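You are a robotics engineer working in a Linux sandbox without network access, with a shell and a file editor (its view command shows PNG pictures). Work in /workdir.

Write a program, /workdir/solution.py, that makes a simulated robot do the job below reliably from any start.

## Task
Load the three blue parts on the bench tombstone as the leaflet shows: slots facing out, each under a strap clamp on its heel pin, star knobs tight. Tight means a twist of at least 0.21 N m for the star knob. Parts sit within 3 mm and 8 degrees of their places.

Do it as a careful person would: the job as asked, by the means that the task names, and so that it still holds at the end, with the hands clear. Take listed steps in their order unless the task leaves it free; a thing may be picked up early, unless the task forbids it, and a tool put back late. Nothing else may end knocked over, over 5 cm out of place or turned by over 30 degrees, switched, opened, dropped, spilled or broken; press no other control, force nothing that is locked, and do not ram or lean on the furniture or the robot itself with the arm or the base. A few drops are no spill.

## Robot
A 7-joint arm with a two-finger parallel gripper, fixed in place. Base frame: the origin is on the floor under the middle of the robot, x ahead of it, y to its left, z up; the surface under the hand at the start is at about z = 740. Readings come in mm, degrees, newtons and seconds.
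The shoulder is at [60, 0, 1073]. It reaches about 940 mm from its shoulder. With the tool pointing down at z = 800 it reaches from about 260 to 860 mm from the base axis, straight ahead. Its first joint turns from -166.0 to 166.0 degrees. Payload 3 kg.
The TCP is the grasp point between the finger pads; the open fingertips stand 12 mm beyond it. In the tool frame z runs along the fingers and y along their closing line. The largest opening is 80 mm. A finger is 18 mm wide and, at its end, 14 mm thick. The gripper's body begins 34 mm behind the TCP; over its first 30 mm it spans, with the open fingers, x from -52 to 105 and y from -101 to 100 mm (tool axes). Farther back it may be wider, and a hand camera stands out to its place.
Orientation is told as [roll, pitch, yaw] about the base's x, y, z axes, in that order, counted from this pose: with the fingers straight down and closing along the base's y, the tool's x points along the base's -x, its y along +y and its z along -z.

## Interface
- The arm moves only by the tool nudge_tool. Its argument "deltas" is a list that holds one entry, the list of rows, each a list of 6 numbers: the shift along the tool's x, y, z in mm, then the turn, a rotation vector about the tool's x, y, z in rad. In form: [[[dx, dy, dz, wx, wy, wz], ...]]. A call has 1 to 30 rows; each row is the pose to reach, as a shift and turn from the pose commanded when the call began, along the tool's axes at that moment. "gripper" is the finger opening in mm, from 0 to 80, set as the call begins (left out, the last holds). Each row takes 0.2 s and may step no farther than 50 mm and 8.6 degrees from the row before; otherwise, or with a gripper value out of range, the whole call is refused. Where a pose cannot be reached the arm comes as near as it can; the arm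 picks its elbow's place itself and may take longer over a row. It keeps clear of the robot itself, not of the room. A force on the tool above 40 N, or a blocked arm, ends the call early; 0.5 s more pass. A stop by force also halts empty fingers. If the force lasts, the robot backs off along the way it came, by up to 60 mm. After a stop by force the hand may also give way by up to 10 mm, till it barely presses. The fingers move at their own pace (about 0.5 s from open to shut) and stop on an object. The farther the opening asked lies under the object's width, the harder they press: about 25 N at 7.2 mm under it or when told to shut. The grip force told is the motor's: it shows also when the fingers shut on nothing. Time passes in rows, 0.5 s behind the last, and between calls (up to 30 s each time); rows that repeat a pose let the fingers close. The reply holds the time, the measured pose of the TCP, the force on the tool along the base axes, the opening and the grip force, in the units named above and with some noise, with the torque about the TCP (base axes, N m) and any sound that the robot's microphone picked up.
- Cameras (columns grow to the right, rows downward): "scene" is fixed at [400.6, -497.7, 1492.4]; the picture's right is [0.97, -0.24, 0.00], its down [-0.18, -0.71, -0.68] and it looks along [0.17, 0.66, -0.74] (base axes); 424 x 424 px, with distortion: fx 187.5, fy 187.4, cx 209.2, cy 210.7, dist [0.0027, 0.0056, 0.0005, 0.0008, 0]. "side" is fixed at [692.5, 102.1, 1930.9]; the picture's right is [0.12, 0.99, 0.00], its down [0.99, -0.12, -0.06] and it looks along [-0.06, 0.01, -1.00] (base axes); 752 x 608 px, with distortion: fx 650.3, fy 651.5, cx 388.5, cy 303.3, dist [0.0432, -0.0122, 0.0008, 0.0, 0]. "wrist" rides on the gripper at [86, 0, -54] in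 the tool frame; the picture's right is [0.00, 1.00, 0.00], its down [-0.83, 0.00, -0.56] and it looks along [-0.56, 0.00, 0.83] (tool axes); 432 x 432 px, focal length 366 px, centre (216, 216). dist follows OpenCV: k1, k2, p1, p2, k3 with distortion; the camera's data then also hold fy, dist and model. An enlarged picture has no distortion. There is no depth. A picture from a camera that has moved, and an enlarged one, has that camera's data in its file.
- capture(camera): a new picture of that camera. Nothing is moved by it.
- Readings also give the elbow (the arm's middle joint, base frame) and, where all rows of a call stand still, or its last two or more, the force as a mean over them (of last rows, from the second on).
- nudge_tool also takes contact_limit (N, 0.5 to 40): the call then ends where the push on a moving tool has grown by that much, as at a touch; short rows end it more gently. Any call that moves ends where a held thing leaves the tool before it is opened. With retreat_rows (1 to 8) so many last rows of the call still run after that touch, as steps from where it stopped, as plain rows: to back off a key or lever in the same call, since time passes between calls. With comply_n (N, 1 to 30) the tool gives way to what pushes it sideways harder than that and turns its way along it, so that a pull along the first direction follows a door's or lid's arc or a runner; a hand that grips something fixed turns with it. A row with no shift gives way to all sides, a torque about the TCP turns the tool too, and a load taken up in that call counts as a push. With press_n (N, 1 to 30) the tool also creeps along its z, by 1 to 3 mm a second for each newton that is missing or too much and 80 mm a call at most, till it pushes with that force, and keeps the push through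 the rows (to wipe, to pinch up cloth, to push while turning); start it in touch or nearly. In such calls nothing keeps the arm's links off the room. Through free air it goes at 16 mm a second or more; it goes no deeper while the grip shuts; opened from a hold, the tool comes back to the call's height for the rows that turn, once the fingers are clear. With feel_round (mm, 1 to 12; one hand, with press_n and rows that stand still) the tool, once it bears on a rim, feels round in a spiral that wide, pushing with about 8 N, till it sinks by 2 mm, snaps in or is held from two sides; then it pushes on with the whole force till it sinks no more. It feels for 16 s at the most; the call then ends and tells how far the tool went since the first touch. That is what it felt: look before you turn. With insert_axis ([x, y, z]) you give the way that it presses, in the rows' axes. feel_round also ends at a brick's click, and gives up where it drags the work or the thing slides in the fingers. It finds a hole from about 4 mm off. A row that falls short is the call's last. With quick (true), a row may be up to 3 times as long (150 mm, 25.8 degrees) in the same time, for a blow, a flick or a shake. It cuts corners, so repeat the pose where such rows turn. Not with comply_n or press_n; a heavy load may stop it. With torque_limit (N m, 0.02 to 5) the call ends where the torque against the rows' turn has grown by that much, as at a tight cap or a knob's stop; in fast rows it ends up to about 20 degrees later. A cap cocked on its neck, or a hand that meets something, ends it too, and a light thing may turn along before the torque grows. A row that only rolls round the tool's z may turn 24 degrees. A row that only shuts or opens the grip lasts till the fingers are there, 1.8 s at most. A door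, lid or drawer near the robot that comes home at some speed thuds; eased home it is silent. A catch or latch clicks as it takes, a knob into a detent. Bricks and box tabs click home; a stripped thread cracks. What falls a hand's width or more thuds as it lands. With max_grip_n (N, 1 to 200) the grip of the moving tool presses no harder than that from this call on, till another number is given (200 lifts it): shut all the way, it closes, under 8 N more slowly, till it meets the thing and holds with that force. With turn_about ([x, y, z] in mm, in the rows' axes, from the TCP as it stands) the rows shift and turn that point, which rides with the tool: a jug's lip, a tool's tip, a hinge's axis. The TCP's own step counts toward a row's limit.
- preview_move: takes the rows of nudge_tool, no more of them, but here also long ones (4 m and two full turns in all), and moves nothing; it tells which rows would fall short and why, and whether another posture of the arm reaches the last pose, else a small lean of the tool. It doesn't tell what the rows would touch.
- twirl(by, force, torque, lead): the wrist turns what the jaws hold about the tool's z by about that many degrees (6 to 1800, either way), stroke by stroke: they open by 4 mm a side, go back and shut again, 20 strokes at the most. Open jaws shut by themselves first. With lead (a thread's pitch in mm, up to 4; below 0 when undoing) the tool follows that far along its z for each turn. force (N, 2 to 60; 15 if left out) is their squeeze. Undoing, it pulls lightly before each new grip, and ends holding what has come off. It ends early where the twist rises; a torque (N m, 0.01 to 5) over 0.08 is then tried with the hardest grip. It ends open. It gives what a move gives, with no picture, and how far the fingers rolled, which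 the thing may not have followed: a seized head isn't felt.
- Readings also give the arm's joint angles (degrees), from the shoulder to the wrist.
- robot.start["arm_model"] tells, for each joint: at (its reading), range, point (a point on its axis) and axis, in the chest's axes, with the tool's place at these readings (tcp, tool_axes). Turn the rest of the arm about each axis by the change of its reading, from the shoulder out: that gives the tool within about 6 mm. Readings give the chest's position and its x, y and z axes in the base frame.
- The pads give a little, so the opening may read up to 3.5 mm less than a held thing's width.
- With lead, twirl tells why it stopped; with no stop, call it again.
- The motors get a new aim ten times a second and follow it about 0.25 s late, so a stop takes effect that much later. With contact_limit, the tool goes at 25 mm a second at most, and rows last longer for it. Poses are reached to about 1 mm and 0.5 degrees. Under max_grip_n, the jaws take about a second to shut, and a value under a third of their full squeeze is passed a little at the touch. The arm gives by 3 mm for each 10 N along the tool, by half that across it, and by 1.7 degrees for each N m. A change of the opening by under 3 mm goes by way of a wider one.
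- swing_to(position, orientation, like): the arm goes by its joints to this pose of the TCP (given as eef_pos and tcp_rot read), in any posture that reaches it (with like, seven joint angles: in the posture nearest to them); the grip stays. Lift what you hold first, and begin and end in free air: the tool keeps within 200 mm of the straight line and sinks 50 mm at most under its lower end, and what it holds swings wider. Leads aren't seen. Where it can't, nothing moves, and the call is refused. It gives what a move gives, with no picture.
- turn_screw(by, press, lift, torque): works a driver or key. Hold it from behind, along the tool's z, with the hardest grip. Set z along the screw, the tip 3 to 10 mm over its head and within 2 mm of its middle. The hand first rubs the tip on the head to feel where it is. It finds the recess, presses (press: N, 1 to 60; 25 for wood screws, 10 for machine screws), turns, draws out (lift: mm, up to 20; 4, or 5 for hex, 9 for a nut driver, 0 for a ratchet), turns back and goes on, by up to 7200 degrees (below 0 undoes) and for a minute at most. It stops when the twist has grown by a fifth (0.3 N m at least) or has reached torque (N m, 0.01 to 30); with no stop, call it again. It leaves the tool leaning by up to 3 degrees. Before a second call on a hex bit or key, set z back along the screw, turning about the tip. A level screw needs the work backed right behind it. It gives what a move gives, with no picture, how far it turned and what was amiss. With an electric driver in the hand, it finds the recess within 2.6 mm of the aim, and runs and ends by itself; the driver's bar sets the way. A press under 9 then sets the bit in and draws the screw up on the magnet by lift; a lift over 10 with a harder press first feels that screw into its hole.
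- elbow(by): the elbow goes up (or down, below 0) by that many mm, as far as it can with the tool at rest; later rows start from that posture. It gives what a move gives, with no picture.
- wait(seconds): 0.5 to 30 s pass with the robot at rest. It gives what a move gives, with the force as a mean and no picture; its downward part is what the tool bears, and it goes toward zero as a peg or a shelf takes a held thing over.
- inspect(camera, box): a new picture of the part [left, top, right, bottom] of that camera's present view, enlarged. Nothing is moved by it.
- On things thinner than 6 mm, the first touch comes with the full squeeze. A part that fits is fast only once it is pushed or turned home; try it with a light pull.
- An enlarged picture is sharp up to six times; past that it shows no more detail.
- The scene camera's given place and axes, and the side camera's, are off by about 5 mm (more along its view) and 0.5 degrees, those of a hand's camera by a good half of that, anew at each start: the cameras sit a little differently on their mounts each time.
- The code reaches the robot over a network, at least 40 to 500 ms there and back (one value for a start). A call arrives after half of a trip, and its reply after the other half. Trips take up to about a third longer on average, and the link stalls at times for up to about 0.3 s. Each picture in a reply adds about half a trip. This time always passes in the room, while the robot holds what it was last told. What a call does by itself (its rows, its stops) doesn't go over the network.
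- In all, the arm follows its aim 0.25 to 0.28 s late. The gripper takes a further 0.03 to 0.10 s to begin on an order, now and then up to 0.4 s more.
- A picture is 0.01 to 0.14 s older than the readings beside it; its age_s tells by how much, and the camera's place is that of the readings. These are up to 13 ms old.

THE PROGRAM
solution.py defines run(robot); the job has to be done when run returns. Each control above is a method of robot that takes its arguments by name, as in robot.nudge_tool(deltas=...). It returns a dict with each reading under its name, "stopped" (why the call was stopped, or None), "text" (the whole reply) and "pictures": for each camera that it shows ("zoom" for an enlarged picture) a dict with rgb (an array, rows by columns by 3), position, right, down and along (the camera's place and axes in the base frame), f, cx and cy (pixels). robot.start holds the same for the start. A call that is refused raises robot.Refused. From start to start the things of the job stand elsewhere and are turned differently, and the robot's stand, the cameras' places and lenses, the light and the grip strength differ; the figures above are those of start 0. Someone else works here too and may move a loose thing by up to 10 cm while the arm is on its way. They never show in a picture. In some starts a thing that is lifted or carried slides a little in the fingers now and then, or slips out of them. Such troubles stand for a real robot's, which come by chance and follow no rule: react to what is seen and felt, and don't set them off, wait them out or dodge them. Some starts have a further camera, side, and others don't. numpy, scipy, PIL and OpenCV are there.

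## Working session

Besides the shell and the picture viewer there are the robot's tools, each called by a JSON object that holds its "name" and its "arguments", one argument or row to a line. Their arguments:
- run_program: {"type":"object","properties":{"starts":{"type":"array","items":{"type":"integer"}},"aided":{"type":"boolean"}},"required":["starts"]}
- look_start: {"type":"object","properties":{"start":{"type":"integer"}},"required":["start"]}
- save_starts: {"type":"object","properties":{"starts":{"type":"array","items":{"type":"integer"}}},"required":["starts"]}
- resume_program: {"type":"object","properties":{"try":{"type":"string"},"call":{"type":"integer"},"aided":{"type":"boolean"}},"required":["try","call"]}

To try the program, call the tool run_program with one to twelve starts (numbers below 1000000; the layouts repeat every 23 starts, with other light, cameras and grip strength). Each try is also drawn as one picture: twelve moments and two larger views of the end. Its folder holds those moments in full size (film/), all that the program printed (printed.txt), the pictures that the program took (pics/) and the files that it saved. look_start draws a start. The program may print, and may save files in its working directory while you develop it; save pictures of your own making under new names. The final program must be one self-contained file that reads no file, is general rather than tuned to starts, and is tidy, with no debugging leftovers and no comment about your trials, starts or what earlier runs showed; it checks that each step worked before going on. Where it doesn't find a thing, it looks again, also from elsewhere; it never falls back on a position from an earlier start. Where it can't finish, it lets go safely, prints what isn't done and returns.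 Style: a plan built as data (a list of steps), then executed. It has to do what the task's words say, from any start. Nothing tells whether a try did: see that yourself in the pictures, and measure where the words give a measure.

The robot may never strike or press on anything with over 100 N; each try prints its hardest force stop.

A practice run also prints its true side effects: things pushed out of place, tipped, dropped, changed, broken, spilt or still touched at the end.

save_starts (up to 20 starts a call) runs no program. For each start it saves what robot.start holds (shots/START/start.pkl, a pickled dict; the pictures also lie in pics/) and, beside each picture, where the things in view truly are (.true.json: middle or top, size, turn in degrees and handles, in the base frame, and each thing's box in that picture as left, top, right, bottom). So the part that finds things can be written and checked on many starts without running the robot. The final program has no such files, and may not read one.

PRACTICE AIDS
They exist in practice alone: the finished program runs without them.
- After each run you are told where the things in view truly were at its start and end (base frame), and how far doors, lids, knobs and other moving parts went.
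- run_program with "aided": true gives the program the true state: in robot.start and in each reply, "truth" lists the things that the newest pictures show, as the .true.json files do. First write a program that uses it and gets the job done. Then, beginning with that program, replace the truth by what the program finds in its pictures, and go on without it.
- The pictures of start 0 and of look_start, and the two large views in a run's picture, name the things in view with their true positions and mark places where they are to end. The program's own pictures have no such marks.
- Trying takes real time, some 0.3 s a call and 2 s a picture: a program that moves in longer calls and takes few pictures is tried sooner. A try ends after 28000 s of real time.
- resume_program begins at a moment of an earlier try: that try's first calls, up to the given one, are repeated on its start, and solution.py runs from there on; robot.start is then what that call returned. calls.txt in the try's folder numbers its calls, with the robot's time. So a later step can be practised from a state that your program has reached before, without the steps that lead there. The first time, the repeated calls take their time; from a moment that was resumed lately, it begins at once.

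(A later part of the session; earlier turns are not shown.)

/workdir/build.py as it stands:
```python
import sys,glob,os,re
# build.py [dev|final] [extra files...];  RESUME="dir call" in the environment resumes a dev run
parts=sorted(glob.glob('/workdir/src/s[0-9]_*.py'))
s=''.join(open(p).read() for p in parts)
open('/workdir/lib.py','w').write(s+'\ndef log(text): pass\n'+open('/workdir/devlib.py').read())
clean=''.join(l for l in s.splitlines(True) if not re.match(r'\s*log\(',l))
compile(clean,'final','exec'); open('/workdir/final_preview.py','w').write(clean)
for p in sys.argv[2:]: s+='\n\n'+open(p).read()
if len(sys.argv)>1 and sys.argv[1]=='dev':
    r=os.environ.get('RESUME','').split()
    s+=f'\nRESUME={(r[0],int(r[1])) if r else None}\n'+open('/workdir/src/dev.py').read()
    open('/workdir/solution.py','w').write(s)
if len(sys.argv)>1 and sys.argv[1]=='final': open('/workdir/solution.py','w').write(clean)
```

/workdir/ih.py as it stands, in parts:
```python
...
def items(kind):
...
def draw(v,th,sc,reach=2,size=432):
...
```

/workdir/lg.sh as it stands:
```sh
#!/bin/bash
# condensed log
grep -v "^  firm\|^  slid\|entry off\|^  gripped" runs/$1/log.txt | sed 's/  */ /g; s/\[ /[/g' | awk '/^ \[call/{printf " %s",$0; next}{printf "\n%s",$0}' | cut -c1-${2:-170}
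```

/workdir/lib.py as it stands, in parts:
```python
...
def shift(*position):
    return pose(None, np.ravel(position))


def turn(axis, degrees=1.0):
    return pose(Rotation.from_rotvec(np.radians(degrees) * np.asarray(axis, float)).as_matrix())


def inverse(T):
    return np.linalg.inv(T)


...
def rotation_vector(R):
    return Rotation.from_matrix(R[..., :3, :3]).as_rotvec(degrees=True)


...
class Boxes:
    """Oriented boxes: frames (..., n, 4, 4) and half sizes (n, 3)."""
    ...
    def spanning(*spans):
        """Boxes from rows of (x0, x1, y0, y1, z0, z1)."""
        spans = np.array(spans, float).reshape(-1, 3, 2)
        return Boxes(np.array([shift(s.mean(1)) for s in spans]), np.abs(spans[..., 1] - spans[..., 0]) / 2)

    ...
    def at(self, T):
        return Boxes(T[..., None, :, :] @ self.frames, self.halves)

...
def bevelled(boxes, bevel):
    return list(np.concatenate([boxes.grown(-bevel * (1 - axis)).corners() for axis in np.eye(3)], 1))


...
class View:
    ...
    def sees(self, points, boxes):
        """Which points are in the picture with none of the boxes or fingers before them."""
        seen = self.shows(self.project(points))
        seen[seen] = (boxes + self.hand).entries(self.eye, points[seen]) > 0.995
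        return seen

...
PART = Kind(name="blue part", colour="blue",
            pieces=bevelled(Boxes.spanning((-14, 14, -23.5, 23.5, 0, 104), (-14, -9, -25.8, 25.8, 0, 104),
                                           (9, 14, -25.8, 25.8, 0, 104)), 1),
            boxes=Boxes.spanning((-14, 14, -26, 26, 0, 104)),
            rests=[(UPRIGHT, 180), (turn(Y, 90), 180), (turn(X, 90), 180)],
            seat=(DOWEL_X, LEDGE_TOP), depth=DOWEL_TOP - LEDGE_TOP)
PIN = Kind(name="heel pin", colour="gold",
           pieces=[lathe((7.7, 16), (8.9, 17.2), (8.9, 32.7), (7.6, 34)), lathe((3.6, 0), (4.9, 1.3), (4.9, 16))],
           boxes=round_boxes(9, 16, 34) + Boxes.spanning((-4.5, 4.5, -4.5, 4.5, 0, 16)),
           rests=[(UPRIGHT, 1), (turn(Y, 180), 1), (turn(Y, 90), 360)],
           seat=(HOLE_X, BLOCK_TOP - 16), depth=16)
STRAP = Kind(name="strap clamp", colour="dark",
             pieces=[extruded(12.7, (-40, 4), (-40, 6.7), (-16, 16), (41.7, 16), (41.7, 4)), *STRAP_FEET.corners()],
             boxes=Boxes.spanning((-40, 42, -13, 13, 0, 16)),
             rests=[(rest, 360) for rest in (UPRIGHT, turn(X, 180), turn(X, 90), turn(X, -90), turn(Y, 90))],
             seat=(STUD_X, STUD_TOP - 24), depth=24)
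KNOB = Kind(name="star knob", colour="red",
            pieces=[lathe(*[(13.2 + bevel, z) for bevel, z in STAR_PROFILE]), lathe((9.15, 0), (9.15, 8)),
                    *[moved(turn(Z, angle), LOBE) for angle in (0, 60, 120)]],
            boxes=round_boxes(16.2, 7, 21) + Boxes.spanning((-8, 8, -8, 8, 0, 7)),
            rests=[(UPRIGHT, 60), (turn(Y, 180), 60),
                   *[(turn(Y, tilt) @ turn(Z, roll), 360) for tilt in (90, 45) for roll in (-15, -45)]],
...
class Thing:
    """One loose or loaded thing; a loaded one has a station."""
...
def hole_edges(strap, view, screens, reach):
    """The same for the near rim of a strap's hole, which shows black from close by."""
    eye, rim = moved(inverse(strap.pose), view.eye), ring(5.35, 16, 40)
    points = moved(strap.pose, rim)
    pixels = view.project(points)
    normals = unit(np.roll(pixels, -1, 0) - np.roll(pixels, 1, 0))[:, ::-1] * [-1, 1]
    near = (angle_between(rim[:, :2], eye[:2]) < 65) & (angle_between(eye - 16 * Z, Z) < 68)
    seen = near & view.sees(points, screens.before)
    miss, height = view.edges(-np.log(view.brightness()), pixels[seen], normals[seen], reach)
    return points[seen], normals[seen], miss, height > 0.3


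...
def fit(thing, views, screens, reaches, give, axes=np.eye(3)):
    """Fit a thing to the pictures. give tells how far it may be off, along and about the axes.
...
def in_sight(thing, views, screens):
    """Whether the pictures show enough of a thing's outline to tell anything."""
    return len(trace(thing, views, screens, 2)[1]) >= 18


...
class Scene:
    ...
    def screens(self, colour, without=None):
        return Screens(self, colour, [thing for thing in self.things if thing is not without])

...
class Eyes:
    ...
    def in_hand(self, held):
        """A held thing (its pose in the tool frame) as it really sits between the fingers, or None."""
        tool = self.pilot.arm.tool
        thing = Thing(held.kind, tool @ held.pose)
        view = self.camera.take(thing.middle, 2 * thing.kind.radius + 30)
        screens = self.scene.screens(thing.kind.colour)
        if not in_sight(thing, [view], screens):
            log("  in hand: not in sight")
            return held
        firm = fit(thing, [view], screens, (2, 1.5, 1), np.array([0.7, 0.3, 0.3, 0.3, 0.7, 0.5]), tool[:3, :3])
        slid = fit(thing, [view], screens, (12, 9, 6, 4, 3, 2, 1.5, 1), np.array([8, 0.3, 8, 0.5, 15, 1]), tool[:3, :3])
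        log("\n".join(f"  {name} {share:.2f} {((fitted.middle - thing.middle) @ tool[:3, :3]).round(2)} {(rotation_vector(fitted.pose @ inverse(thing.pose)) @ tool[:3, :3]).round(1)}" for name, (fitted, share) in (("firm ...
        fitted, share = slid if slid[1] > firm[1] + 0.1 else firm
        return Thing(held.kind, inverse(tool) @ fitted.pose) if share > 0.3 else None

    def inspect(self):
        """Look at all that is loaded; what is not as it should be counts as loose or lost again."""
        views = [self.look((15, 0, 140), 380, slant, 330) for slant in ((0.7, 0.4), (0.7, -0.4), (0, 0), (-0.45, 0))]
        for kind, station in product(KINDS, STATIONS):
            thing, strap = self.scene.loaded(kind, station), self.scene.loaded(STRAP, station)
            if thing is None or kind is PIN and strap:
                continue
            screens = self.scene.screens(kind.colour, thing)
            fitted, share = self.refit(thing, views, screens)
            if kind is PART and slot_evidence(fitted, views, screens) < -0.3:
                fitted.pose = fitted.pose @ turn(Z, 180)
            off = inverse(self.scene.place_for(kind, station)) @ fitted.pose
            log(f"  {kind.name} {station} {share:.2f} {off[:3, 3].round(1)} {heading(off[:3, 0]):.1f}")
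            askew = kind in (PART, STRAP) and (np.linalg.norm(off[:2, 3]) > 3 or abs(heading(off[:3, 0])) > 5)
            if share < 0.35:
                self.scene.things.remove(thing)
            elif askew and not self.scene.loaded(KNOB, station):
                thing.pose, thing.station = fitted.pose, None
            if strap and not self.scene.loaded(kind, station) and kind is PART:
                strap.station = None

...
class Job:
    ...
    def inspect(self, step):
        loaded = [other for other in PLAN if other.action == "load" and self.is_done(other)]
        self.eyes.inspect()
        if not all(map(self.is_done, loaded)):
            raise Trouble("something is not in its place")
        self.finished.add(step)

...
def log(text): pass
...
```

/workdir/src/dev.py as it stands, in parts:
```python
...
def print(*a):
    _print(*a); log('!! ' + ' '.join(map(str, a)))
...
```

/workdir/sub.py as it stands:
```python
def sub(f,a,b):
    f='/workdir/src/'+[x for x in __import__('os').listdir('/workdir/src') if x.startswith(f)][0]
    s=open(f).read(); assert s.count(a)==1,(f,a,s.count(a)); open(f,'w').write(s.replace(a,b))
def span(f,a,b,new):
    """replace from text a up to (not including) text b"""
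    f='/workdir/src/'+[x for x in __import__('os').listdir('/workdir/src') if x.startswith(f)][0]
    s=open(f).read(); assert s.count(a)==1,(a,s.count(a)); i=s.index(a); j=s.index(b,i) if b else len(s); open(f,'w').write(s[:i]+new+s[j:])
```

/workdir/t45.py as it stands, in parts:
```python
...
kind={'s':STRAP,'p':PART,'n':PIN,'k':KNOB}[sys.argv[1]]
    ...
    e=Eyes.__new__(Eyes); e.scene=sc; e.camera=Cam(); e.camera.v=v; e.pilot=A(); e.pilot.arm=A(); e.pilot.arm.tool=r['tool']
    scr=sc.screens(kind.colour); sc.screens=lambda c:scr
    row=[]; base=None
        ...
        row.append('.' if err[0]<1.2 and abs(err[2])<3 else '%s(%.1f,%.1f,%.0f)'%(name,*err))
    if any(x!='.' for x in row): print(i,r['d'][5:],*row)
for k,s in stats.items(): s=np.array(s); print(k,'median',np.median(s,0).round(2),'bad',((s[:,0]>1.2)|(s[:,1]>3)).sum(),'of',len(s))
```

```bash
cd /workdir && export OMP_NUM_THREADS=1 OPENBLAS_NUM_THREADS=1 && python3 - <<'E'
from sub import *
span('s7','''        slid = fit(thing, [view], screens, (12, 9''','''    def inspect(self)''','''        slid = self.slide(thing, view, screens, tool)
        log("\\n".join(f"  {name} {share:.2f} {((fitted.middle - thing.middle) @ tool[:3, :3]).round(2)} {(rotation_vector(fitted.pose @ inverse(thing.pose)) @ tool[:3, :3]).round(1)}" for name, (fitted, share) in (("firm", firm), ("slid", slid))))
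        fitted, share = slid if slid[1] > firm[1] + 0.06 else firm
        return Thing(held.kind, inverse(tool) @ fitted.pose) if share > 0.3 else None

    @staticmethod
    def slide(thing, view, screens, tool):
        """The best fit of a held thing that has sunk or swung between the pads; the farther, the less likely."""
        fits = []
        for sunk, swung in product((0, 4, 9), (0, -8, 8, -17, 17)):
            guess = Thing(thing.kind, shift(-sunk * Z) @ tool @ turn(Y, swung) @ inverse(tool) @ thing.pose)
            reaches = (4, 3, 2, 1.5, 1) if sunk or swung else (12, 9, 6, 4, 3, 2, 1.5, 1)
            fitted, share = fit(guess, [view], screens, reaches, np.array([5, 0.3, 5, 0.5, 8, 1]), tool[:3, :3])
            change = inverse(tool) @ fitted.pose @ inverse(thing.pose) @ tool
            way = np.linalg.norm(change[:3, 3]) + 0.5 * np.linalg.norm(rotation_vector(change))
            fits.append((fitted, share - 0.012 * min(way, 20)))
        return max(fits, key=lambda result: result[1])

''')
E
python3 build.py; time python3 t45.py s
```

```text
1 027_start46 . . . . r-8(2.3,-0.5,2) . .
4 027_start46 0(3.6,-2.4,-4) . . . . . .
35 027_start67 0(1.3,-0.7,-3) . . . . . .
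38 027_start71 0(1.2,-0.3,-3) . . . . . .
42 027_start77 0(1.8,0.7,-3) . . . . . .
45 027_start77 0(1.9,0.1,-3) . . . . . .
47 027_start77 . . . r8(2.9,0.5,8) . . .
51 027_start79 0(0.8,-0.6,5) . . . . . .
55 027_start91 . . . r8(0.7,-1.3,4) r-8(2.2,-0.2,-8) . .
60 026_start14 . . . r8(0.8,-0.7,3) . . .
62 026_start14 . . . r8(1.1,-1.7,4) . . .
64 026_start15 . . . r8(1.2,0.0,3) . . .
65 026_start15 0(1.3,-1.0,1) . . . . . .
68 026_start17 . . . r8(1.3,-1.7,4) . . .
69 026_start19 . . . . r-8(2.3,-0.1,-8) . .
70 026_start19 . . z2(0.6,-4.0,-6) r8(1.2,0.4,2) . . x3(1.1,-4.0,-6)
75 026_start20 . . . . . . x3(2.6,-0.5,8)
77 026_start22 . . . r8(1.0,-1.6,5) r-8(2.2,-0.2,-8) . .
81 026_start7 . z5(1.9,4.6,0) . r8(2.5,-1.7,8) r-8(2.2,2.1,-8) z6r5(1.8,6.4,-5) x3(2.8,-1.1,0)
0 median [0.26 0.21] bad 7 of 62
z5 median [0.27 0.73] bad 1 of 62
z2 median [0.25 0.79] bad 1 of 62
r8 median [0.55 1.94] bad 9 of 62
r-8 median [0.34 0.94] bad 5 of 62
z6r5 median [0.27 0.59] bad 1 of 62
x3 median [0.48 1.52] bad 3 of 62
real	0m59.140s
user	0m58.675s
sys	0m0.436s
```

```bash
cd /workdir && export OMP_NUM_THREADS=1 OPENBLAS_NUM_THREADS=1 && cat > t39.py <<'E'
from ih import *
import sys
I=items(STRAP)
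ims=[draw(I[i][0],I[i][1],I[i][2].screens('dark'),2,760) for i in map(int,sys.argv[1:])]
cv2.imwrite('v/a.png',np.hstack([im[300:,180:580] for im in ims]))
E
python3 t39.py 35 38 42 70; grep -A12 "load strap" runs/027_start77/log.txt | grep "left\|felt\|slid"
```

```text
  slid 0.81 [ 0.04  0.03 -1.5 ] [0.  5.3 0.2]
  slid 0.75 [-1.95 -0.02  2.48] [-0.  -1.6 -0. ]
  slid 0.79 [-0.4   0.04  0.17] [0.  0.2 0.3]
  left 18.5 early 0.0 off [-0.2 -0.1 18.5] force [-0.3, 0.4, -0.6]
load strap clamp at the left station (572 s)
  slid 0.84 [ 0.29  0.06 -1.07] [0.  5.4 0.3]
  slid 0.82 [-1.81 -0.01  2.  ] [ 0.  -1.7 -0.1]
  left 3.5 early 0.0 off [ 0.3 -0.1  3.5] force [-0.5, 0.2, -0.6]
  slid 0.79 [10.09 -0.43 -9.17] [-0.4 15.3 -2.7]
  left -0.4 early 0.0 off [-0.3 -0.4 -0.4] force [-1.7, 0.8, 3.9]
```

View /workdir/v/a.png

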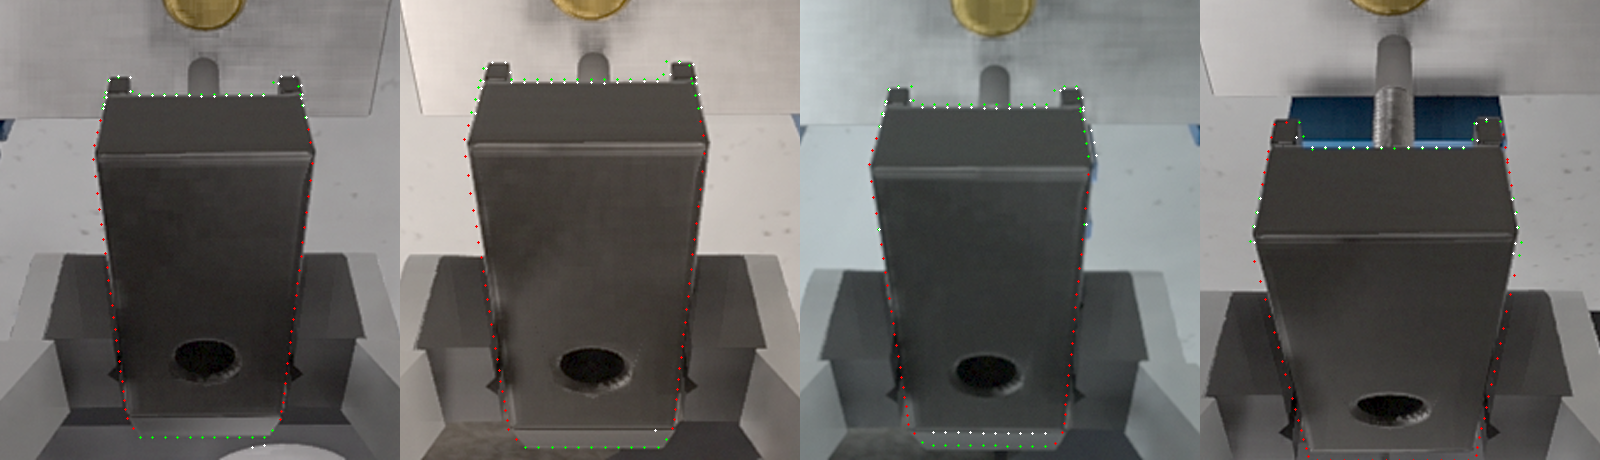

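```bash
cd /workdir && export OMP_NUM_THREADS=1 OPENBLAS_NUM_THREADS=1 && python3 - <<'E'
from sub import *
sub('s4','''    seen = near & view.sees(points, screens.before)
''','''    seen = near & view.sees(points, Boxes())
''')
sub('s7','''        screens = self.scene.screens(thing.kind.colour)
        if not in_sight(thing, [view], screens):
            log("  in hand''','''        screens = self.scene.screens(thing.kind.colour)
        if thing.kind is STRAP:
            # Beyond the fingers its faces are seen at a glancing angle and shine too much to count as dark.
            screens.before += Boxes.spanning((-90, -12, -30, 30, -40, 90)).at(tool)
        if not in_sight(thing, [view], screens):
            log("  in hand''')
E
sed -i 's/scr=sc.screens(kind.colour); sc.screens=lambda c:scr/import copy; scr=sc.screens(kind.colour); sc.screens=lambda c:copy.copy(scr)/' t45.py
python3 build.py; time python3 t45.py s
```

```text
4 027_start46 0(4.1,-2.3,-4) . . . . . .
21 027_start59 . . . r8(1.0,-1.4,4) . . .
47 027_start77 . . . r8(2.9,0.5,8) . . .
51 027_start79 0(0.4,-0.8,4) . . . . . .
55 027_start91 . . . r8(0.7,-1.3,4) r-8(2.2,-0.2,-8) . .
60 026_start14 . . . r8(0.8,-0.7,3) . . .
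61 026_start14 . . . r8(0.8,-1.6,4) . . .
62 026_start14 . . . r8(1.1,-1.7,4) . . .
65 026_start15 0(1.3,-1.0,1) . . . . . .
67 026_start17 . . . r8(1.0,-0.5,3) . . x3(1.1,-0.4,3)
68 026_start17 . . . r8(1.3,-1.7,4) . . .
69 026_start19 . . . . r-8(2.3,-0.1,-8) . .
71 026_start19 . . . . . . x3(0.9,-1.8,-3)
75 026_start20 . . . . . . x3(2.6,-0.5,8)
77 026_start22 . . . r8(1.0,-1.6,5) r-8(2.2,-0.2,-8) . .
79 026_start7 . . . r8(1.2,0.1,3) . . .
81 026_start7 . z5(1.9,4.6,0) . r8(2.5,-1.7,8) r-8(2.2,2.1,-8) z6r5(1.8,6.4,-5) x3(2.8,-1.1,0)
0 median [0.22 0.18] bad 3 of 62
z5 median [0.29 0.82] bad 1 of 62
z2 median [0.29 0.89] bad 0 of 62
r8 median [0.57 2.01] bad 11 of 62
r-8 median [0.35 1.07] bad 4 of 62
z6r5 median [0.32 0.73] bad 1 of 62
x3 median [0.48 1.58] bad 4 of 62
real	0m55.286s
user	0m54.860s
sys	0m0.412s
```

```bash
cd /workdir && export OMP_NUM_THREADS=1 OPENBLAS_NUM_THREADS=1 && (time python3 t45.py p | tail -32; python3 t45.py n | tail -32) 2>&1 | cut -c1-150
```

```text
32 027_start67 . . . . . . x3(2.0,-0.3,-1)
35 027_start67 0(1.3,-1.3,1) . z2(2.8,-0.5,-2) r8(9.3,-0.6,-5) r-8(3.5,-1.0,2) z6r5(3.5,-0.8,2) x3(3.7,-0.5,-2)
36 027_start67 . . . . . . x3(1.8,-0.2,-1)
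38 027_start71 . . . . . . x3(1.6,-0.2,-1)
40 027_start71 . . . . . . x3(2.0,-0.3,-1)
43 027_start79 0(1.2,-0.0,-1) . . . . . .
45 027_start79 . . . . . . x3(1.9,-0.3,-1)
47 027_start79 . z5(1.8,5.0,-1) . . . z6r5(1.3,2.7,-2) .
49 027_start91 . . . . . . x3(2.2,-0.3,-1)
50 027_start91 0(8.3,-1.4,-6) . . . . . .
52 027_start91 . . . . . . x3(1.8,0.0,1)
54 026_start1 . . z2(1.3,2.3,1) . . . .
56 026_start1 . . . . . . x3(1.8,-0.3,-1)
59 026_start14 . . . . . z6r5(2.6,3.2,-0) .
62 026_start15 . . . . . . x3(1.6,-0.2,-1)
64 026_start17 . . . . . . x3(1.9,-0.3,-1)
65 026_start17 . z5(1.6,3.3,-1) . . . . .
66 026_start17 0(10.5,-1.0,7) . . r8(12.7,1.9,-8) . . x3(12.7,1.8,-8)
68 026_start19 . . . . . . x3(1.9,-0.3,-1)
69 026_start19 . . . . . . x3(2.0,0.0,1)
72 026_start20 . . . . . . x3(1.7,-0.2,-1)
76 026_start22 . z5(1.4,-1.0,1) . . . . .
77 026_start22 . z5(8.9,-0.6,-6) z2(8.5,-0.7,-6) r8(7.9,-0.7,-5) r-8(8.2,-0.7,-6) z6r5(9.0,-0.6,-6) x3(8.2,-0.7,-6)
78 026_start22 . . z2(1.2,2.3,1) . . . .
81 026_start7 . . . . . . x3(2.1,0.0,1)
0 median [0.39 0.13] bad 5 of 80
z5 median [0.47 0.46] bad 9 of 80
z2 median [0.56 0.68] bad 8 of 80
r8 median [0.17 0.12] bad 6 of 80
r-8 median [0.24 0.16] bad 5 of 80
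z6r5 median [0.55 0.5 ] bad 9 of 80
x3 median [0.35 0.91] bad 27 of 80

real	1m12.208s
user	1m11.632s
sys	0m0.426s
20 027_start62 . . . r8(4.4,0.2,-8) r-8(4.4,0.4,8) z6r5(1.0,6.0,5) x3(3.0,-0.4,-0)
21 027_start64 . . . r8(4.4,0.3,8) r-8(4.4,0.4,-8) z6r5(1.8,6.1,-5) x3(3.0,0.0,0)
23 027_start64 . . . r8(4.5,0.5,8) r-8(4.5,0.2,-8) z6r5(2.6,6.1,-5) x3(3.0,0.4,-0)
29 027_start71 . . . r8(0.6,-0.2,-4) . . .
30 027_start77 . . . r8(4.5,0.3,8) r-8(4.5,0.3,-8) z6r5(1.8,6.1,-5) x3(3.0,0.0,0)
32 027_start77 . . . . r-8(4.5,0.3,-8) z6r5(1.8,6.1,-5) .
35 027_start79 . . . r8(4.5,0.2,-8) r-8(0.3,-0.8,-3) z6r5(0.4,-0.5,-4) x3(3.0,-0.4,-0)
37 027_start91 . . . r8(4.5,0.3,8) r-8(4.5,0.3,-8) z6r5(1.8,6.1,-5) x3(3.0,0.0,0)
38 027_start91 0(1.8,0.8,1) . . r8(2.6,-0.2,5) r-8(5.6,1.1,-14) z6r5(4.3,0.6,-12) .
40 026_start1 . . . r8(4.4,0.3,8) r-8(4.4,0.3,-8) z6r5(1.8,6.1,-5) x3(3.0,0.0,0)
42 026_start1 . z5(1.9,4.6,0) . r8(4.4,0.7,8) r-8(4.5,-0.1,-8) z6r5(4.2,5.8,-5) x3(2.8,1.1,0)
45 026_start14 . . . r8(4.5,0.2,-8) r-8(4.5,0.4,8) z6r5(1.0,6.0,5) x3(3.0,-0.4,-0)
47 026_start15 . . . r8(4.5,0.1,-8) r-8(4.5,0.5,8) z6r5(1.1,6.0,5) x3(3.0,-0.4,-0)
48 026_start15 . . . . r-8(3.1,1.1,-8) z6r5(0.8,6.6,-5) .
52 026_start19 . . . . . z6r5(1.9,6.1,-5) .
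53 026_start19 . . . r8(0.5,-0.2,3) . z6r5(1.3,6.0,-5) .
54 026_start19 . . . . . z6r5(2.1,6.3,-5) .
55 026_start20 . . . r8(4.5,0.3,8) r-8(4.5,0.3,-8) z6r5(1.8,6.1,-5) x3(3.0,0.0,0)
56 026_start20 . . . . . z6r5(1.5,6.0,-5) .
57 026_start20 . . . r8(0.9,0.1,3) . z6r5(1.3,6.0,-5) .
59 026_start22 . . . . . z6r5(2.0,6.2,-5) .
60 026_start22 . z5(3.0,0.2,-6) z2(3.1,0.2,-6) r8(3.8,-0.5,8) r-8(7.3,1.9,-13) z6r5(2.1,0.1,-3) x3(3.1,0.2,-6)
62 026_start7 . . . r8(0.9,0.0,4) . . .
63 026_start7 . z5(4.8,-1.3,-0) z2(2.4,-0.6,-0) r8(3.4,-0.8,8) r-8(10.2,1.7,-24) z6r5(3.5,-1.8,-5) x3(7.7,-1.3,-19)
64 026_start7 . z5(1.3,0.2,-5) z2(1.5,0.2,-4) r8(1.5,0.2,-3) r-8(3.3,0.9,-8) z6r5(1.3,0.2,-5) x3(1.7,0.3,-6)
0 median [0.2  0.01] bad 4 of 62
z5 median [0.34 0.08] bad 6 of 62
z2 median [0.25 0.18] bad 4 of 62
r8 median [0.51 2.09] bad 25 of 62
r-8 median [0.58 1.12] bad 22 of 62
z6r5 median [0.72 1.94] bad 29 of 62
x3 median [0.46 0.18] bad 18 of 62
```

```bash
cd /workdir && export OMP_NUM_THREADS=1 OPENBLAS_NUM_THREADS=1 && cat > t39.py <<'E'
from ih import *
import sys
kind={'s':STRAP,'p':PART,'n':PIN,'k':KNOB}[sys.argv[1]]
I=items(kind)
ims=[draw(I[i][0],I[i][1],I[i][2].screens(kind.colour),2,500) for i in map(int,sys.argv[2:])]
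for i in map(int,sys.argv[2:]): print(i,I[i][3]['d'],I[i][3]['k'])
while len(ims)%3: ims.append(ims[0]*0)
cv2.imwrite('v/a.png',np.vstack([np.hstack(ims[i:i+3]) for i in range(0,len(ims),3)]))
E
python3 t39.py p 35 50 66 77 33 5; grep -B9 "felt" runs/027_start{91,67}/log.txt runs/026_start{17,22}/log.txt -h | grep "blue part at\|firm\|slid\|felt" | cut -c1-110
```

```text
35 runs/027_start67 172
50 runs/027_start91 243
66 runs/026_start17 97
77 runs/026_start22 120
33 runs/027_start67 147
5 runs/027_start46 197
  confirm 0.92 [ 0.6 -0.1 -0. ] -0.4
  firm 0.78 [0.13 0.11 0.09] [-0.  0.  0.]
  slid 0.93 [-2.25  0.12  1.75] [-0.   0.8  0.2]
  firm 0.89 [-0.33 -0.04 -0.12] [ 0. -0. -0.]
  slid 0.90 [ 0.65 -0.06 -1.18] [ 0.   4.2 -0.1]
  felt: left 5.1 off [-1.4  2.  -1.9] stopped in row 3: it sank and bears again, or is held from two sides; th
  confirm 0.99 [-0.4 -0.3 -0. ] -2.2
  firm 0.77 [ 0.54 -0.19  0.15] [ 0. -0.  0.]
  slid 0.83 [-0.   -0.22  0.84] [0.1 0.  0. ]
  felt: left 1.0 off [-2.1 -1.  -1. ] stopped in row 3: it sank and bears again, or is held from two sides; th
  confirm 0.90 [-0.5  0.3 -0. ] 1.4
  firm 0.92 [-0.38  0.06 -0.08] [-0. -0. -0.]
  slid 0.92 [-0.71  0.07  0.08] [-0.   0.1 -0. ]
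  felt: left 1.2 off [-0.3 -0.  -0.8] stopped in row 3: it sank and bears again, or is held from two sides; th
load blue part at the left station (199 s)
  blue part at [380.  400.4 792. ] cost 0.6 lean 7 grasp [ 0.  0. 18.]
  confirm 0.92 [-0.3 -0.1 -0. ] -0.1
  firm 0.93 [-0.16 -0.38 -0.02] [ 0.  -0.1  0.1]
  slid 0.92 [-0.37 -0.36 -0.57] [0.1 0.5 0.2]
  felt: left 0.9 off [-5.4 -0.2  0.9] stopped in row 3: it sank and bears again, or is held from two sides; th
  confirm 0.99 [ 0.2 -0.2 -0. ] -2.5
  firm 0.96 [-0.14 -0.07 -0.02] [ 0. -0.  0.]
  slid 0.96 [-0.44 -0.08  0.17] [0.  0.3 0. ]
  felt: left 1.1 off [-1.8 -1.3 -0.9] stopped in row 3: it sank and bears again, or is held from two sides; th
```

View /workdir/v/a.png

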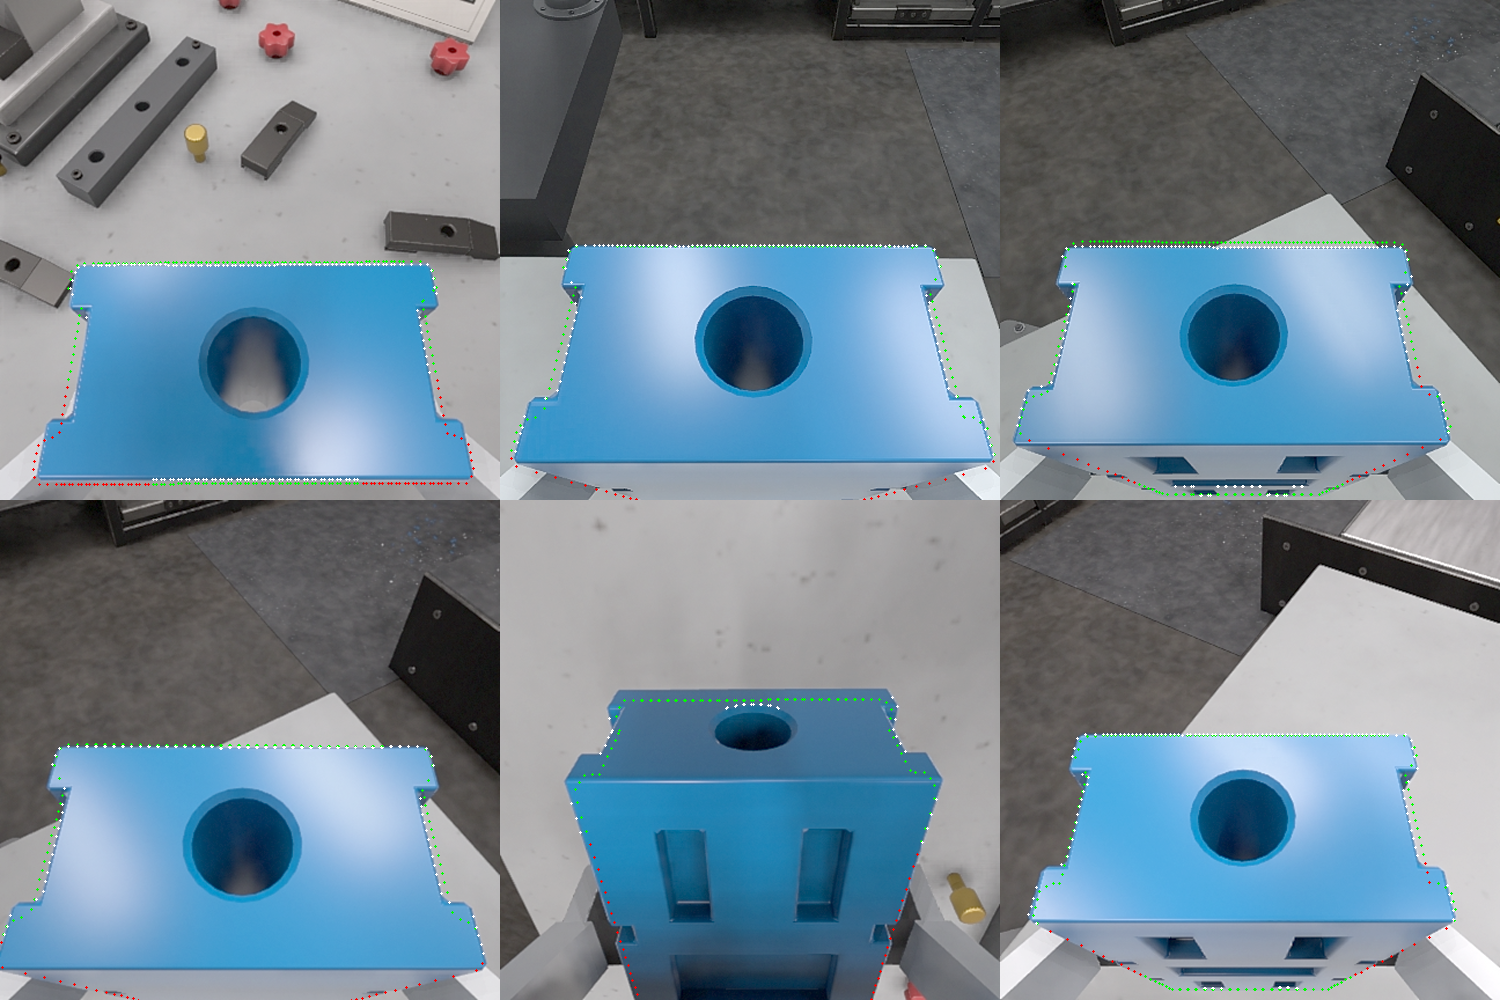

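```bash
cd /workdir && export OMP_NUM_THREADS=1 OPENBLAS_NUM_THREADS=1 && cat > t46.py <<'E'
from ih import *
I=items(PART); S=[sc.screens('blue') for v,th,sc,r in I]
def score(floor,rib,bevel,w=25.8,t=14):
    PART.pieces=bevelled(Boxes.spanning((-t, t, -floor, floor, 0, 104), (-t, -rib, -w, w, 0, 104),(rib, t, -w, w, 0, 104)), bevel)
    s=np.array([fit(th,[v],scr,(2,1.5,1),np.array([0.7, 0.3, 0.3, 0.3, 0.7, 0.5]), r['tool'][:3, :3])[1] for (v,th,sc,r),scr in zip(I,S)])
    print(floor,rib,bevel,w,t,s.mean().round(3),np.percentile(s,[10,25,50]).round(2),s[[35,50,66,77,5]].round(2),flush=True)
score(23.5,9,1)
for a in ((23,9,1),(23,8.3,1),(23,8.3,.6),(23,8.7,.6),(22.7,8.3,.6),(23,7.8,1),(23,8.3,.6,26),(23,8.3,.6,25.6),(23,8.3,.6,25.8,13.8),(23,8.3,.3)): score(*a)
E
python3 t46.py
```

```text
23.5 9 1 25.8 14 0.903 [0.84 0.91 0.94] [0.9  0.73 0.63 0.77 0.63]
23 9 1 25.8 14 0.913 [0.86 0.92 0.94] [0.96 0.91 0.69 0.91 0.7 ]
23 8.3 1 25.8 14 0.914 [0.88 0.93 0.95] [0.97 0.93 0.7  0.9  0.72]
23 8.3 0.6 25.8 14 0.913 [0.86 0.92 0.94] [0.99 0.91 0.71 0.91 0.72]
23 8.7 0.6 25.8 14 0.91 [0.87 0.92 0.94] [0.98 0.89 0.71 0.91 0.73]
22.7 8.3 0.6 25.8 14 0.912 [0.86 0.93 0.94] [0.98 0.93 0.74 0.93 0.73]
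23 7.8 1 25.8 14 0.915 [0.86 0.93 0.95] [0.98 0.92 0.7  0.91 0.72]
23 8.3 0.6 26 14 0.896 [0.83 0.91 0.93] [0.98 0.91 0.71 0.92 0.73]
23 8.3 0.6 25.6 14 0.913 [0.86 0.92 0.95] [0.97 0.87 0.69 0.89 0.71]
23 8.3 0.6 25.8 13.8 0.915 [0.88 0.93 0.94] [0.98 0.91 0.71 0.92 0.71]
23 8.3 0.3 25.8 14 0.923 [0.87 0.91 0.94] [0.99 0.89 0.74 0.91 0.72]
```

```bash
cd /workdir && export OMP_NUM_THREADS=1 OPENBLAS_NUM_THREADS=1 && python3 - <<'E'
from sub import *
sub('s4','''Boxes.spanning((-14, 14, -23.5, 23.5, 0, 104), (-14, -9, -25.8, 25.8, 0, 104),
                                           (9, 14, -25.8, 25.8, 0, 104)), 1)''','''Boxes.spanning((-14, 14, -23, 23, 0, 104), (-14, -8.3, -25.8, 25.8, 0, 104),
                                           (8.3, 14, -25.8, 25.8, 0, 104)), 1)''')
sub('s7','''        if thing.kind is STRAP:
            # Beyond the fingers its faces are seen at a glancing angle and shine too much to count as dark.
            screens.before += Boxes.spanning((-90, -12, -30, 30, -40, 90)).at(tool)
''','''        # Beyond the fingers, faces are seen at a glancing angle and shine too much to show their colour.
        screens.before += Boxes.spanning((-120, -18, -60, 60, -40, 120)).at(tool)
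''')
E
python3 build.py; sed -i "s/    if any(x!='.' for x in row)/    if any(x!='.' for x in row[:3])/" t45.py; for k in s p n k; do python3 t45.py $k | cut -c1-140; done
```

```text
4 027_start46 0(3.4,-2.5,-4) . . . . . .
51 027_start79 0(0.4,-0.8,4) . . . . . .
65 026_start15 0(1.3,-1.0,1) . . . . . .
70 026_start19 . z5(0.5,2.2,3) . . . . .
81 026_start7 . z5(1.9,4.6,0) . r8(2.5,-1.7,8) r-8(2.2,2.1,-8) z6r5(1.8,6.4,-5) x3(2.8,-1.1,0)
0 median [0.23 0.18] bad 3 of 62
z5 median [0.29 0.82] bad 2 of 62
z2 median [0.28 0.89] bad 0 of 62
r8 median [0.56 2.01] bad 11 of 62
r-8 median [0.35 1.07] bad 5 of 62
z6r5 median [0.29 0.7 ] bad 1 of 62
x3 median [0.46 1.43] bad 3 of 62
0 027_start46 . z5(1.3,2.0,-3) . . . z6r5(1.3,1.9,-3) .
3 027_start46 . z5(5.4,0.7,-3) z2(2.8,1.6,-1) . r-8(4.9,0.6,-3) z6r5(10.8,0.8,-7) x3(2.3,0.3,-1)
4 027_start46 . z5(1.2,2.6,-1) . . . . .
5 027_start46 . z5(1.3,0.0,1) z2(7.0,-0.1,5) . . z6r5(1.8,0.1,1) .
6 027_start46 . z5(1.7,4.9,-1) . . . . .
7 027_start49 . . z2(1.4,2.3,1) . . . .
11 027_start50 . z5(1.6,-0.8,1) . . . z6r5(1.6,-1.0,1) .
14 027_start50 . z5(2.7,0.8,0) z2(2.9,1.5,0) r8(11.8,-0.9,0) r-8(7.5,1.8,0) z6r5(6.7,1.5,0) x3(3.0,-0.1,0)
15 027_start50 . . z2(1.9,0.1,-1) r8(6.1,-0.3,3) . z6r5(6.9,0.6,-4) x3(4.3,-0.3,2)
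35 027_start67 0(1.2,-1.3,1) z5(4.4,0.5,2) z2(3.8,0.4,2) . r-8(3.0,0.2,2) z6r5(6.5,0.9,4) .
43 027_start79 0(1.2,-0.0,-1) . . . . . .
47 027_start79 . z5(1.8,5.0,-1) . . . z6r5(1.2,2.4,-2) .
50 027_start91 . z5(3.1,-0.3,-2) z2(5.5,-0.4,-4) . . z6r5(6.0,-0.3,-4) .
54 026_start1 . . z2(1.3,2.3,1) . . . .
66 026_start17 . z5(2.0,0.1,1) . . . z6r5(7.9,-0.0,5) .
77 026_start22 . z5(6.4,-0.2,-4) z2(6.3,-0.2,-4) . . z6r5(6.7,-0.2,-4) .
78 026_start22 . . z2(1.2,2.3,1) . . . .
0 median [0.37 0.14] bad 2 of 80
z5 median [0.53 0.59] bad 12 of 80
z2 median [0.69 0.68] bad 10 of 80
r8 median [0.23 0.18] bad 2 of 80
r-8 median [0.26 0.18] bad 4 of 80
z6r5 median [0.56 0.64] bad 16 of 80
x3 median [0.36 0.89] bad 23 of 80
5 027_start49 0(4.1,-0.3,6) . . r8(3.0,0.5,-10) . . .
12 027_start58 0(1.7,1.6,-2) z5(6.7,-1.4,2) . . . z6r5(5.5,-1.8,-3) .
13 027_start58 0(3.5,-0.1,6) z5(2.0,-0.2,-4) z2(2.3,-0.2,-5) r8(4.2,0.2,-13) . z6r5(1.4,-0.1,-1) .
38 027_start91 0(1.8,0.8,1) . . r8(2.6,-0.2,5) r-8(5.6,1.1,-14) z6r5(4.3,0.6,-12) .
42 026_start1 . z5(1.9,4.6,0) . r8(4.4,0.7,8) r-8(4.5,-0.1,-8) z6r5(4.2,5.8,-5) x3(2.8,1.1,0)
60 026_start22 . z5(3.0,0.2,-6) z2(3.1,0.2,-6) r8(3.8,-0.5,8) r-8(7.3,1.9,-13) z6r5(2.1,0.1,-3) x3(3.1,0.2,-6)
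63 026_start7 . z5(4.8,-1.3,-0) z2(2.4,-0.6,-0) r8(3.4,-0.8,8) r-8(10.2,1.7,-24) z6r5(3.5,-1.8,-5) x3(7.7,-1.3,-19)
64 026_start7 . z5(1.3,0.2,-5) z2(1.5,0.2,-4) r8(1.5,0.2,-3) r-8(3.3,0.9,-8) z6r5(1.3,0.2,-5) x3(1.7,0.3,-6)
0 median [0.2  0.01] bad 4 of 62
z5 median [0.34 0.08] bad 6 of 62
z2 median [0.25 0.18] bad 4 of 62
r8 median [0.51 2.09] bad 25 of 62
r-8 median [0.58 1.12] bad 22 of 62
z6r5 median [0.72 1.94] bad 29 of 62
x3 median [0.46 0.18] bad 18 of 62
3 027_start46 0(1.6,0.1,-1) . . . r-8(0.9,0.9,-7) z6r5(3.2,-1.0,-4) x3(1.6,-0.5,-1)
6 027_start46 . z5(1.6,-0.6,-2) z2(1.5,-0.6,-2) . . z6r5(2.9,-1.0,-4) x3(1.5,-0.6,-2)
13 027_start50 . . z2(1.3,0.8,0) . r-8(1.0,-0.2,-3) z6r5(0.7,6.0,-3) x3(1.2,0.8,0)
14 027_start50 0(4.2,2.5,21) z5(1.6,0.7,-7) z2(5.1,1.7,-21) r8(1.6,0.6,-7) r-8(7.1,0.1,-28) z6r5(4.6,5.5,-33) None
16 027_start50 0(2.0,0.9,0) z5(2.0,4.1,-0) . . . z6r5(2.3,5.2,-4) .
36 027_start77 . z5(1.4,0.8,-2) z2(1.5,0.9,-2) r8(1.3,0.7,-2) r-8(1.4,0.8,-2) z6r5(1.5,0.9,-2) x3(1.8,1.0,-2)
58 026_start15 . . z2(1.2,0.8,0) . . z6r5(0.4,6.0,-3) .
59 026_start17 . z5(1.3,1.0,0) . r8(1.4,1.0,1) . z6r5(0.3,5.9,-3) x3(1.3,0.9,0)
64 026_start19 0(0.9,-5.1,-3) z5(2.7,9.8,3) . r8(1.0,-1.2,-5) r-8(2.7,-0.9,3) z6r5(2.4,10.6,8) .
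69 026_start20 . z5(1.3,4.8,-0) . r8(2.2,0.2,8) r-8(2.2,0.1,-8) z6r5(1.9,6.1,-5) .
73 026_start22 . z5(1.2,-0.0,-0) z2(1.5,-0.1,-0) r8(1.8,-0.1,-0) r-8(1.8,-0.1,-0) . x3(1.3,-0.1,-0)
77 026_start7 . z5(1.5,0.2,-3) z2(3.3,-1.0,1) r8(1.2,-0.3,-5) . . .
0 median [0.2  0.06] bad 4 of 75
z5 median [0.43 0.1 ] bad 9 of 75
z2 median [0.58 0.23] bad 7 of 75
r8 median [0.57 0.64] bad 15 of 75
r-8 median [0.42 1.08] bad 12 of 75
z6r5 median [0.43 3.51] bad 61 of 75
x3 median [0.77 0.34] bad 12 of 75
```

```bash
cd /workdir && export OMP_NUM_THREADS=1 OPENBLAS_NUM_THREADS=1 && python3 t39.py n 5 12 13 && ./lg.sh 027_start46 150 | sed -n '1,48p'; ./lg.sh 027_start91 150 | sed -n '3,45p'
```

```text
5 runs/027_start49 236
12 runs/027_start58 219
13 runs/027_start58 241

survey (0 s)  [call 0]
bench [650.1 110.1 740.3] 0.0 share 0.92 leaflet 0.64
survey part [657 398 804] 0 | part [780 286 792] 0 | part [611 483 792] 0 | pin [759 -91 757] 0 | pin [540 -400 757] 0 | pin [723 -172 757] 0 | lamp [
load blue part at the middle station (39 s)  [call 28]
 blue part at [657.7 397.6 804. ] cost 0.6 lean 7 grasp [0. 0. 86.]
 confirm 0.80 [0.5 -0.4 0. ] -0.9
!! load blue part at the middle station: the blue part slipped out
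load blue part at the middle station (117 s)  [call 51]
survey part [780 286 792] 0 | part [611 483 792] 0 | pin [759 -91 757] 0 | pin [540 -400 757] 0 | pin [723 -172 757] 0 | lamp [505 1 748] 0 | lamp [75
load blue part at the middle station (141 s)  [call 69]
 blue part at [611.1 482.7 792. ] cost 0.6 lean 7 grasp [0. 0. 18.]
 confirm 0.88 [-0.7 0.4 0. ] 0.3
!! load blue part at the middle station: the blue part slipped out
load blue part at the middle station (191 s)  [call 89]
survey part [780 286 792] 0 | pin [759 -91 757] 0 | pin [540 -400 757] 0 | pin [723 -172 757] 0 | lamp [505 1 748] 0 | lamp [755 -279 748] 0 | lamp [4
load blue part at the middle station (213 s)  [call 107]
 blue part at [779.8 286.2 792. ] cost 0.8 lean 0 grasp [0. 0. 18.]
 confirm 0.91 [-0.3 0.1 0. ] -0.4
 left 0.1 early 0.0 off [-0.6 0.1 0.1] force [-0.2, 0.0, -0.3]
load blue part at the left station (274 s)  [call 131]
 blue part at [524.1 116.3 763.4] cost 6.5 lean 31 grasp [0. 0. 52.]
 confirm 0.57 [0.9 -0.6 0. ] -0.7
 staging at [410. 410. 740.]
load blue part at the left station (332 s)  [call 156]
 blue part at [413.1 409.4 792. ] cost 0.6 lean 8 grasp [0. 0. 86.]
 confirm 0.92 [-0.3 0.1 0. ] -0.0
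 left -0.2 early 0.0 off [0.1 0. -0.2] force [0.4, 0.1, 0.1]
load blue part at the right station (385 s)  [call 181]
 blue part at [508.9 227.3 754. ] cost 6.8 lean 22 grasp [-3.7 0. 53.5]
 confirm 0.89 [0.3 -0.1 0. ] 0.0
 staging at [410. 330. 740.]
load blue part at the right station (436 s)  [call 203]
 blue part at [411.9 326.5 792. ] cost 0.6 lean 7 grasp [0. 0. 86.]
 confirm 0.92 [0.2 -0.2 0. ] -0.0
 left -0.4 early 0.0 off [0.2 0. -0.4] force [-0.6, 0.1, 0.6]
inspect blue part (499 s)  [call 230]
 blue part 0.0 0.84 [-0.1 -0.3 -0.3] 0.3
 blue part 90.0 0.87 [0.2 -0.1 -0.4] 0.1
 blue part -90.0 0.87 [-0.2 0.1 0.1] 0.0
clear (518 s)  [call 239]
load heel pin at the middle station (518 s)  [call 239]
 heel pin at [540.9 -399.6 757. ] cost 1.0 lean 0 grasp [-0. 0. 32.]
 confirm 1.00 [-0. 0.1 -0. ] -4.5
 in hand: not in sight
 left 3.3 early 2.0 off [0.4 -0.5 1.3] force [-0.4, 0.0, 2.5]
load heel pin at the left station (583 s)  [call 259]
 heel pin at [723.4 -172.2 757. ] cost 1.0 lean 0 grasp [-0. 0. 32.]
bench [600.1 -40. 739.9] -0.0 share 0.93 leaflet 0.62
survey part [741 130 792] 0 | part [607 419 754] 90 | part [534 374 754] 90 | pin [475 -265 749] 90 | pin [484 -47 757] 0 | pin [447 -174 757] 0 | lam
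load blue part at the middle station (45 s)  [call 28]
 blue part at [740.8 129.9 792. ] cost 1.2 lean 15 grasp [0. 0. 18.]
 confirm 0.91 [0.1 0.3 0. ] 0.2
!! load blue part at the middle station: the arm was stopped on its way (the held thing left the tool; the commanded pose is now the measured one)
load blue part at the middle station (110 s)  [call 43]
survey part [607 419 754] 90 | part [534 374 754] 90 | pin [475 -265 749] 90 | pin [484 -47 757] 0 | pin [447 -174 757] 0 | lamp [616 -564 748] 0 | la
load blue part at the middle station (136 s)  [call 61]
 blue part at [533.9 373.5 754. ] cost 6.9 lean 30 grasp [-3.5 0. 76. ]
 confirm 0.92 [-0.1 -0.1 -0. ] -0.2
!! load blue part at the middle station: the blue part did not come up well
load blue part at the middle station (178 s)  [call 75]
survey part [607 419 754] 90 | pin [476 -264 749] 90 | pin [484 -47 757] 0 | pin [447 -174 757] 0 | lamp [616 -563 748] 0 | lamp [452 -356 748] 0 | la
load blue part at the middle station (210 s)  [call 94]
 blue part at [841.5 206.7 754. ] cost 7.1 lean 15 grasp [3.9 0. 53. ]
 confirm 0.92 [-0.1 -0. -0. ] -0.0
 staging at [340. 400. 740.]
load blue part at the middle station (282 s)  [call 118]
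 blue part at [340.3 400.7 792. ] cost 0.6 lean 7 grasp [0. 0. 86.]
 confirm 0.91 [-0.3 0.1 0. ] -0.2
 left 0.1 early 0.0 off [0.1 0.2 0.1] force [-0.7, -0.1, 0.5]
load blue part at the left station (336 s)  [call 142]
 blue part at [532.5 371.6 754. ] cost 7.1 lean 23 grasp [-3.7 0. 75.5]
 confirm 0.16 [-0.6 14.1 -0. ] 0.2
!! load blue part at the left station: the blue part is not where it was
load blue part at the left station (367 s)  [call 154]
load blue part at the left station (371 s)  [call 156]
 blue part at [519.5 428.9 754. ] cost 6.7 lean 37 grasp [-3.2 0. 76.4]
 confirm 0.93 [0.2 0.5 0. ] 0.0
!! load blue part at the left station: the arm finds no way
load blue part at the left station (416 s)  [call 180]
load blue part at the left station (419 s)  [call 182]
!! load blue part at the left station: the arm finds no way
load blue part at the left station (419 s)  [call 183]
load blue part at the left station (422 s)  [call 185]
!! load blue part at the left station: the arm finds no way
load blue part at the left station (422 s)  [call 186]
load blue part at the left station (426 s)  [call 188]
!! load blue part at the left station: the arm finds no way
load blue part at the left station (426 s)  [call 189]
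load blue part at the left station (429 s)  [call 191]
!! load blue part at the left station: the arm finds no way
```

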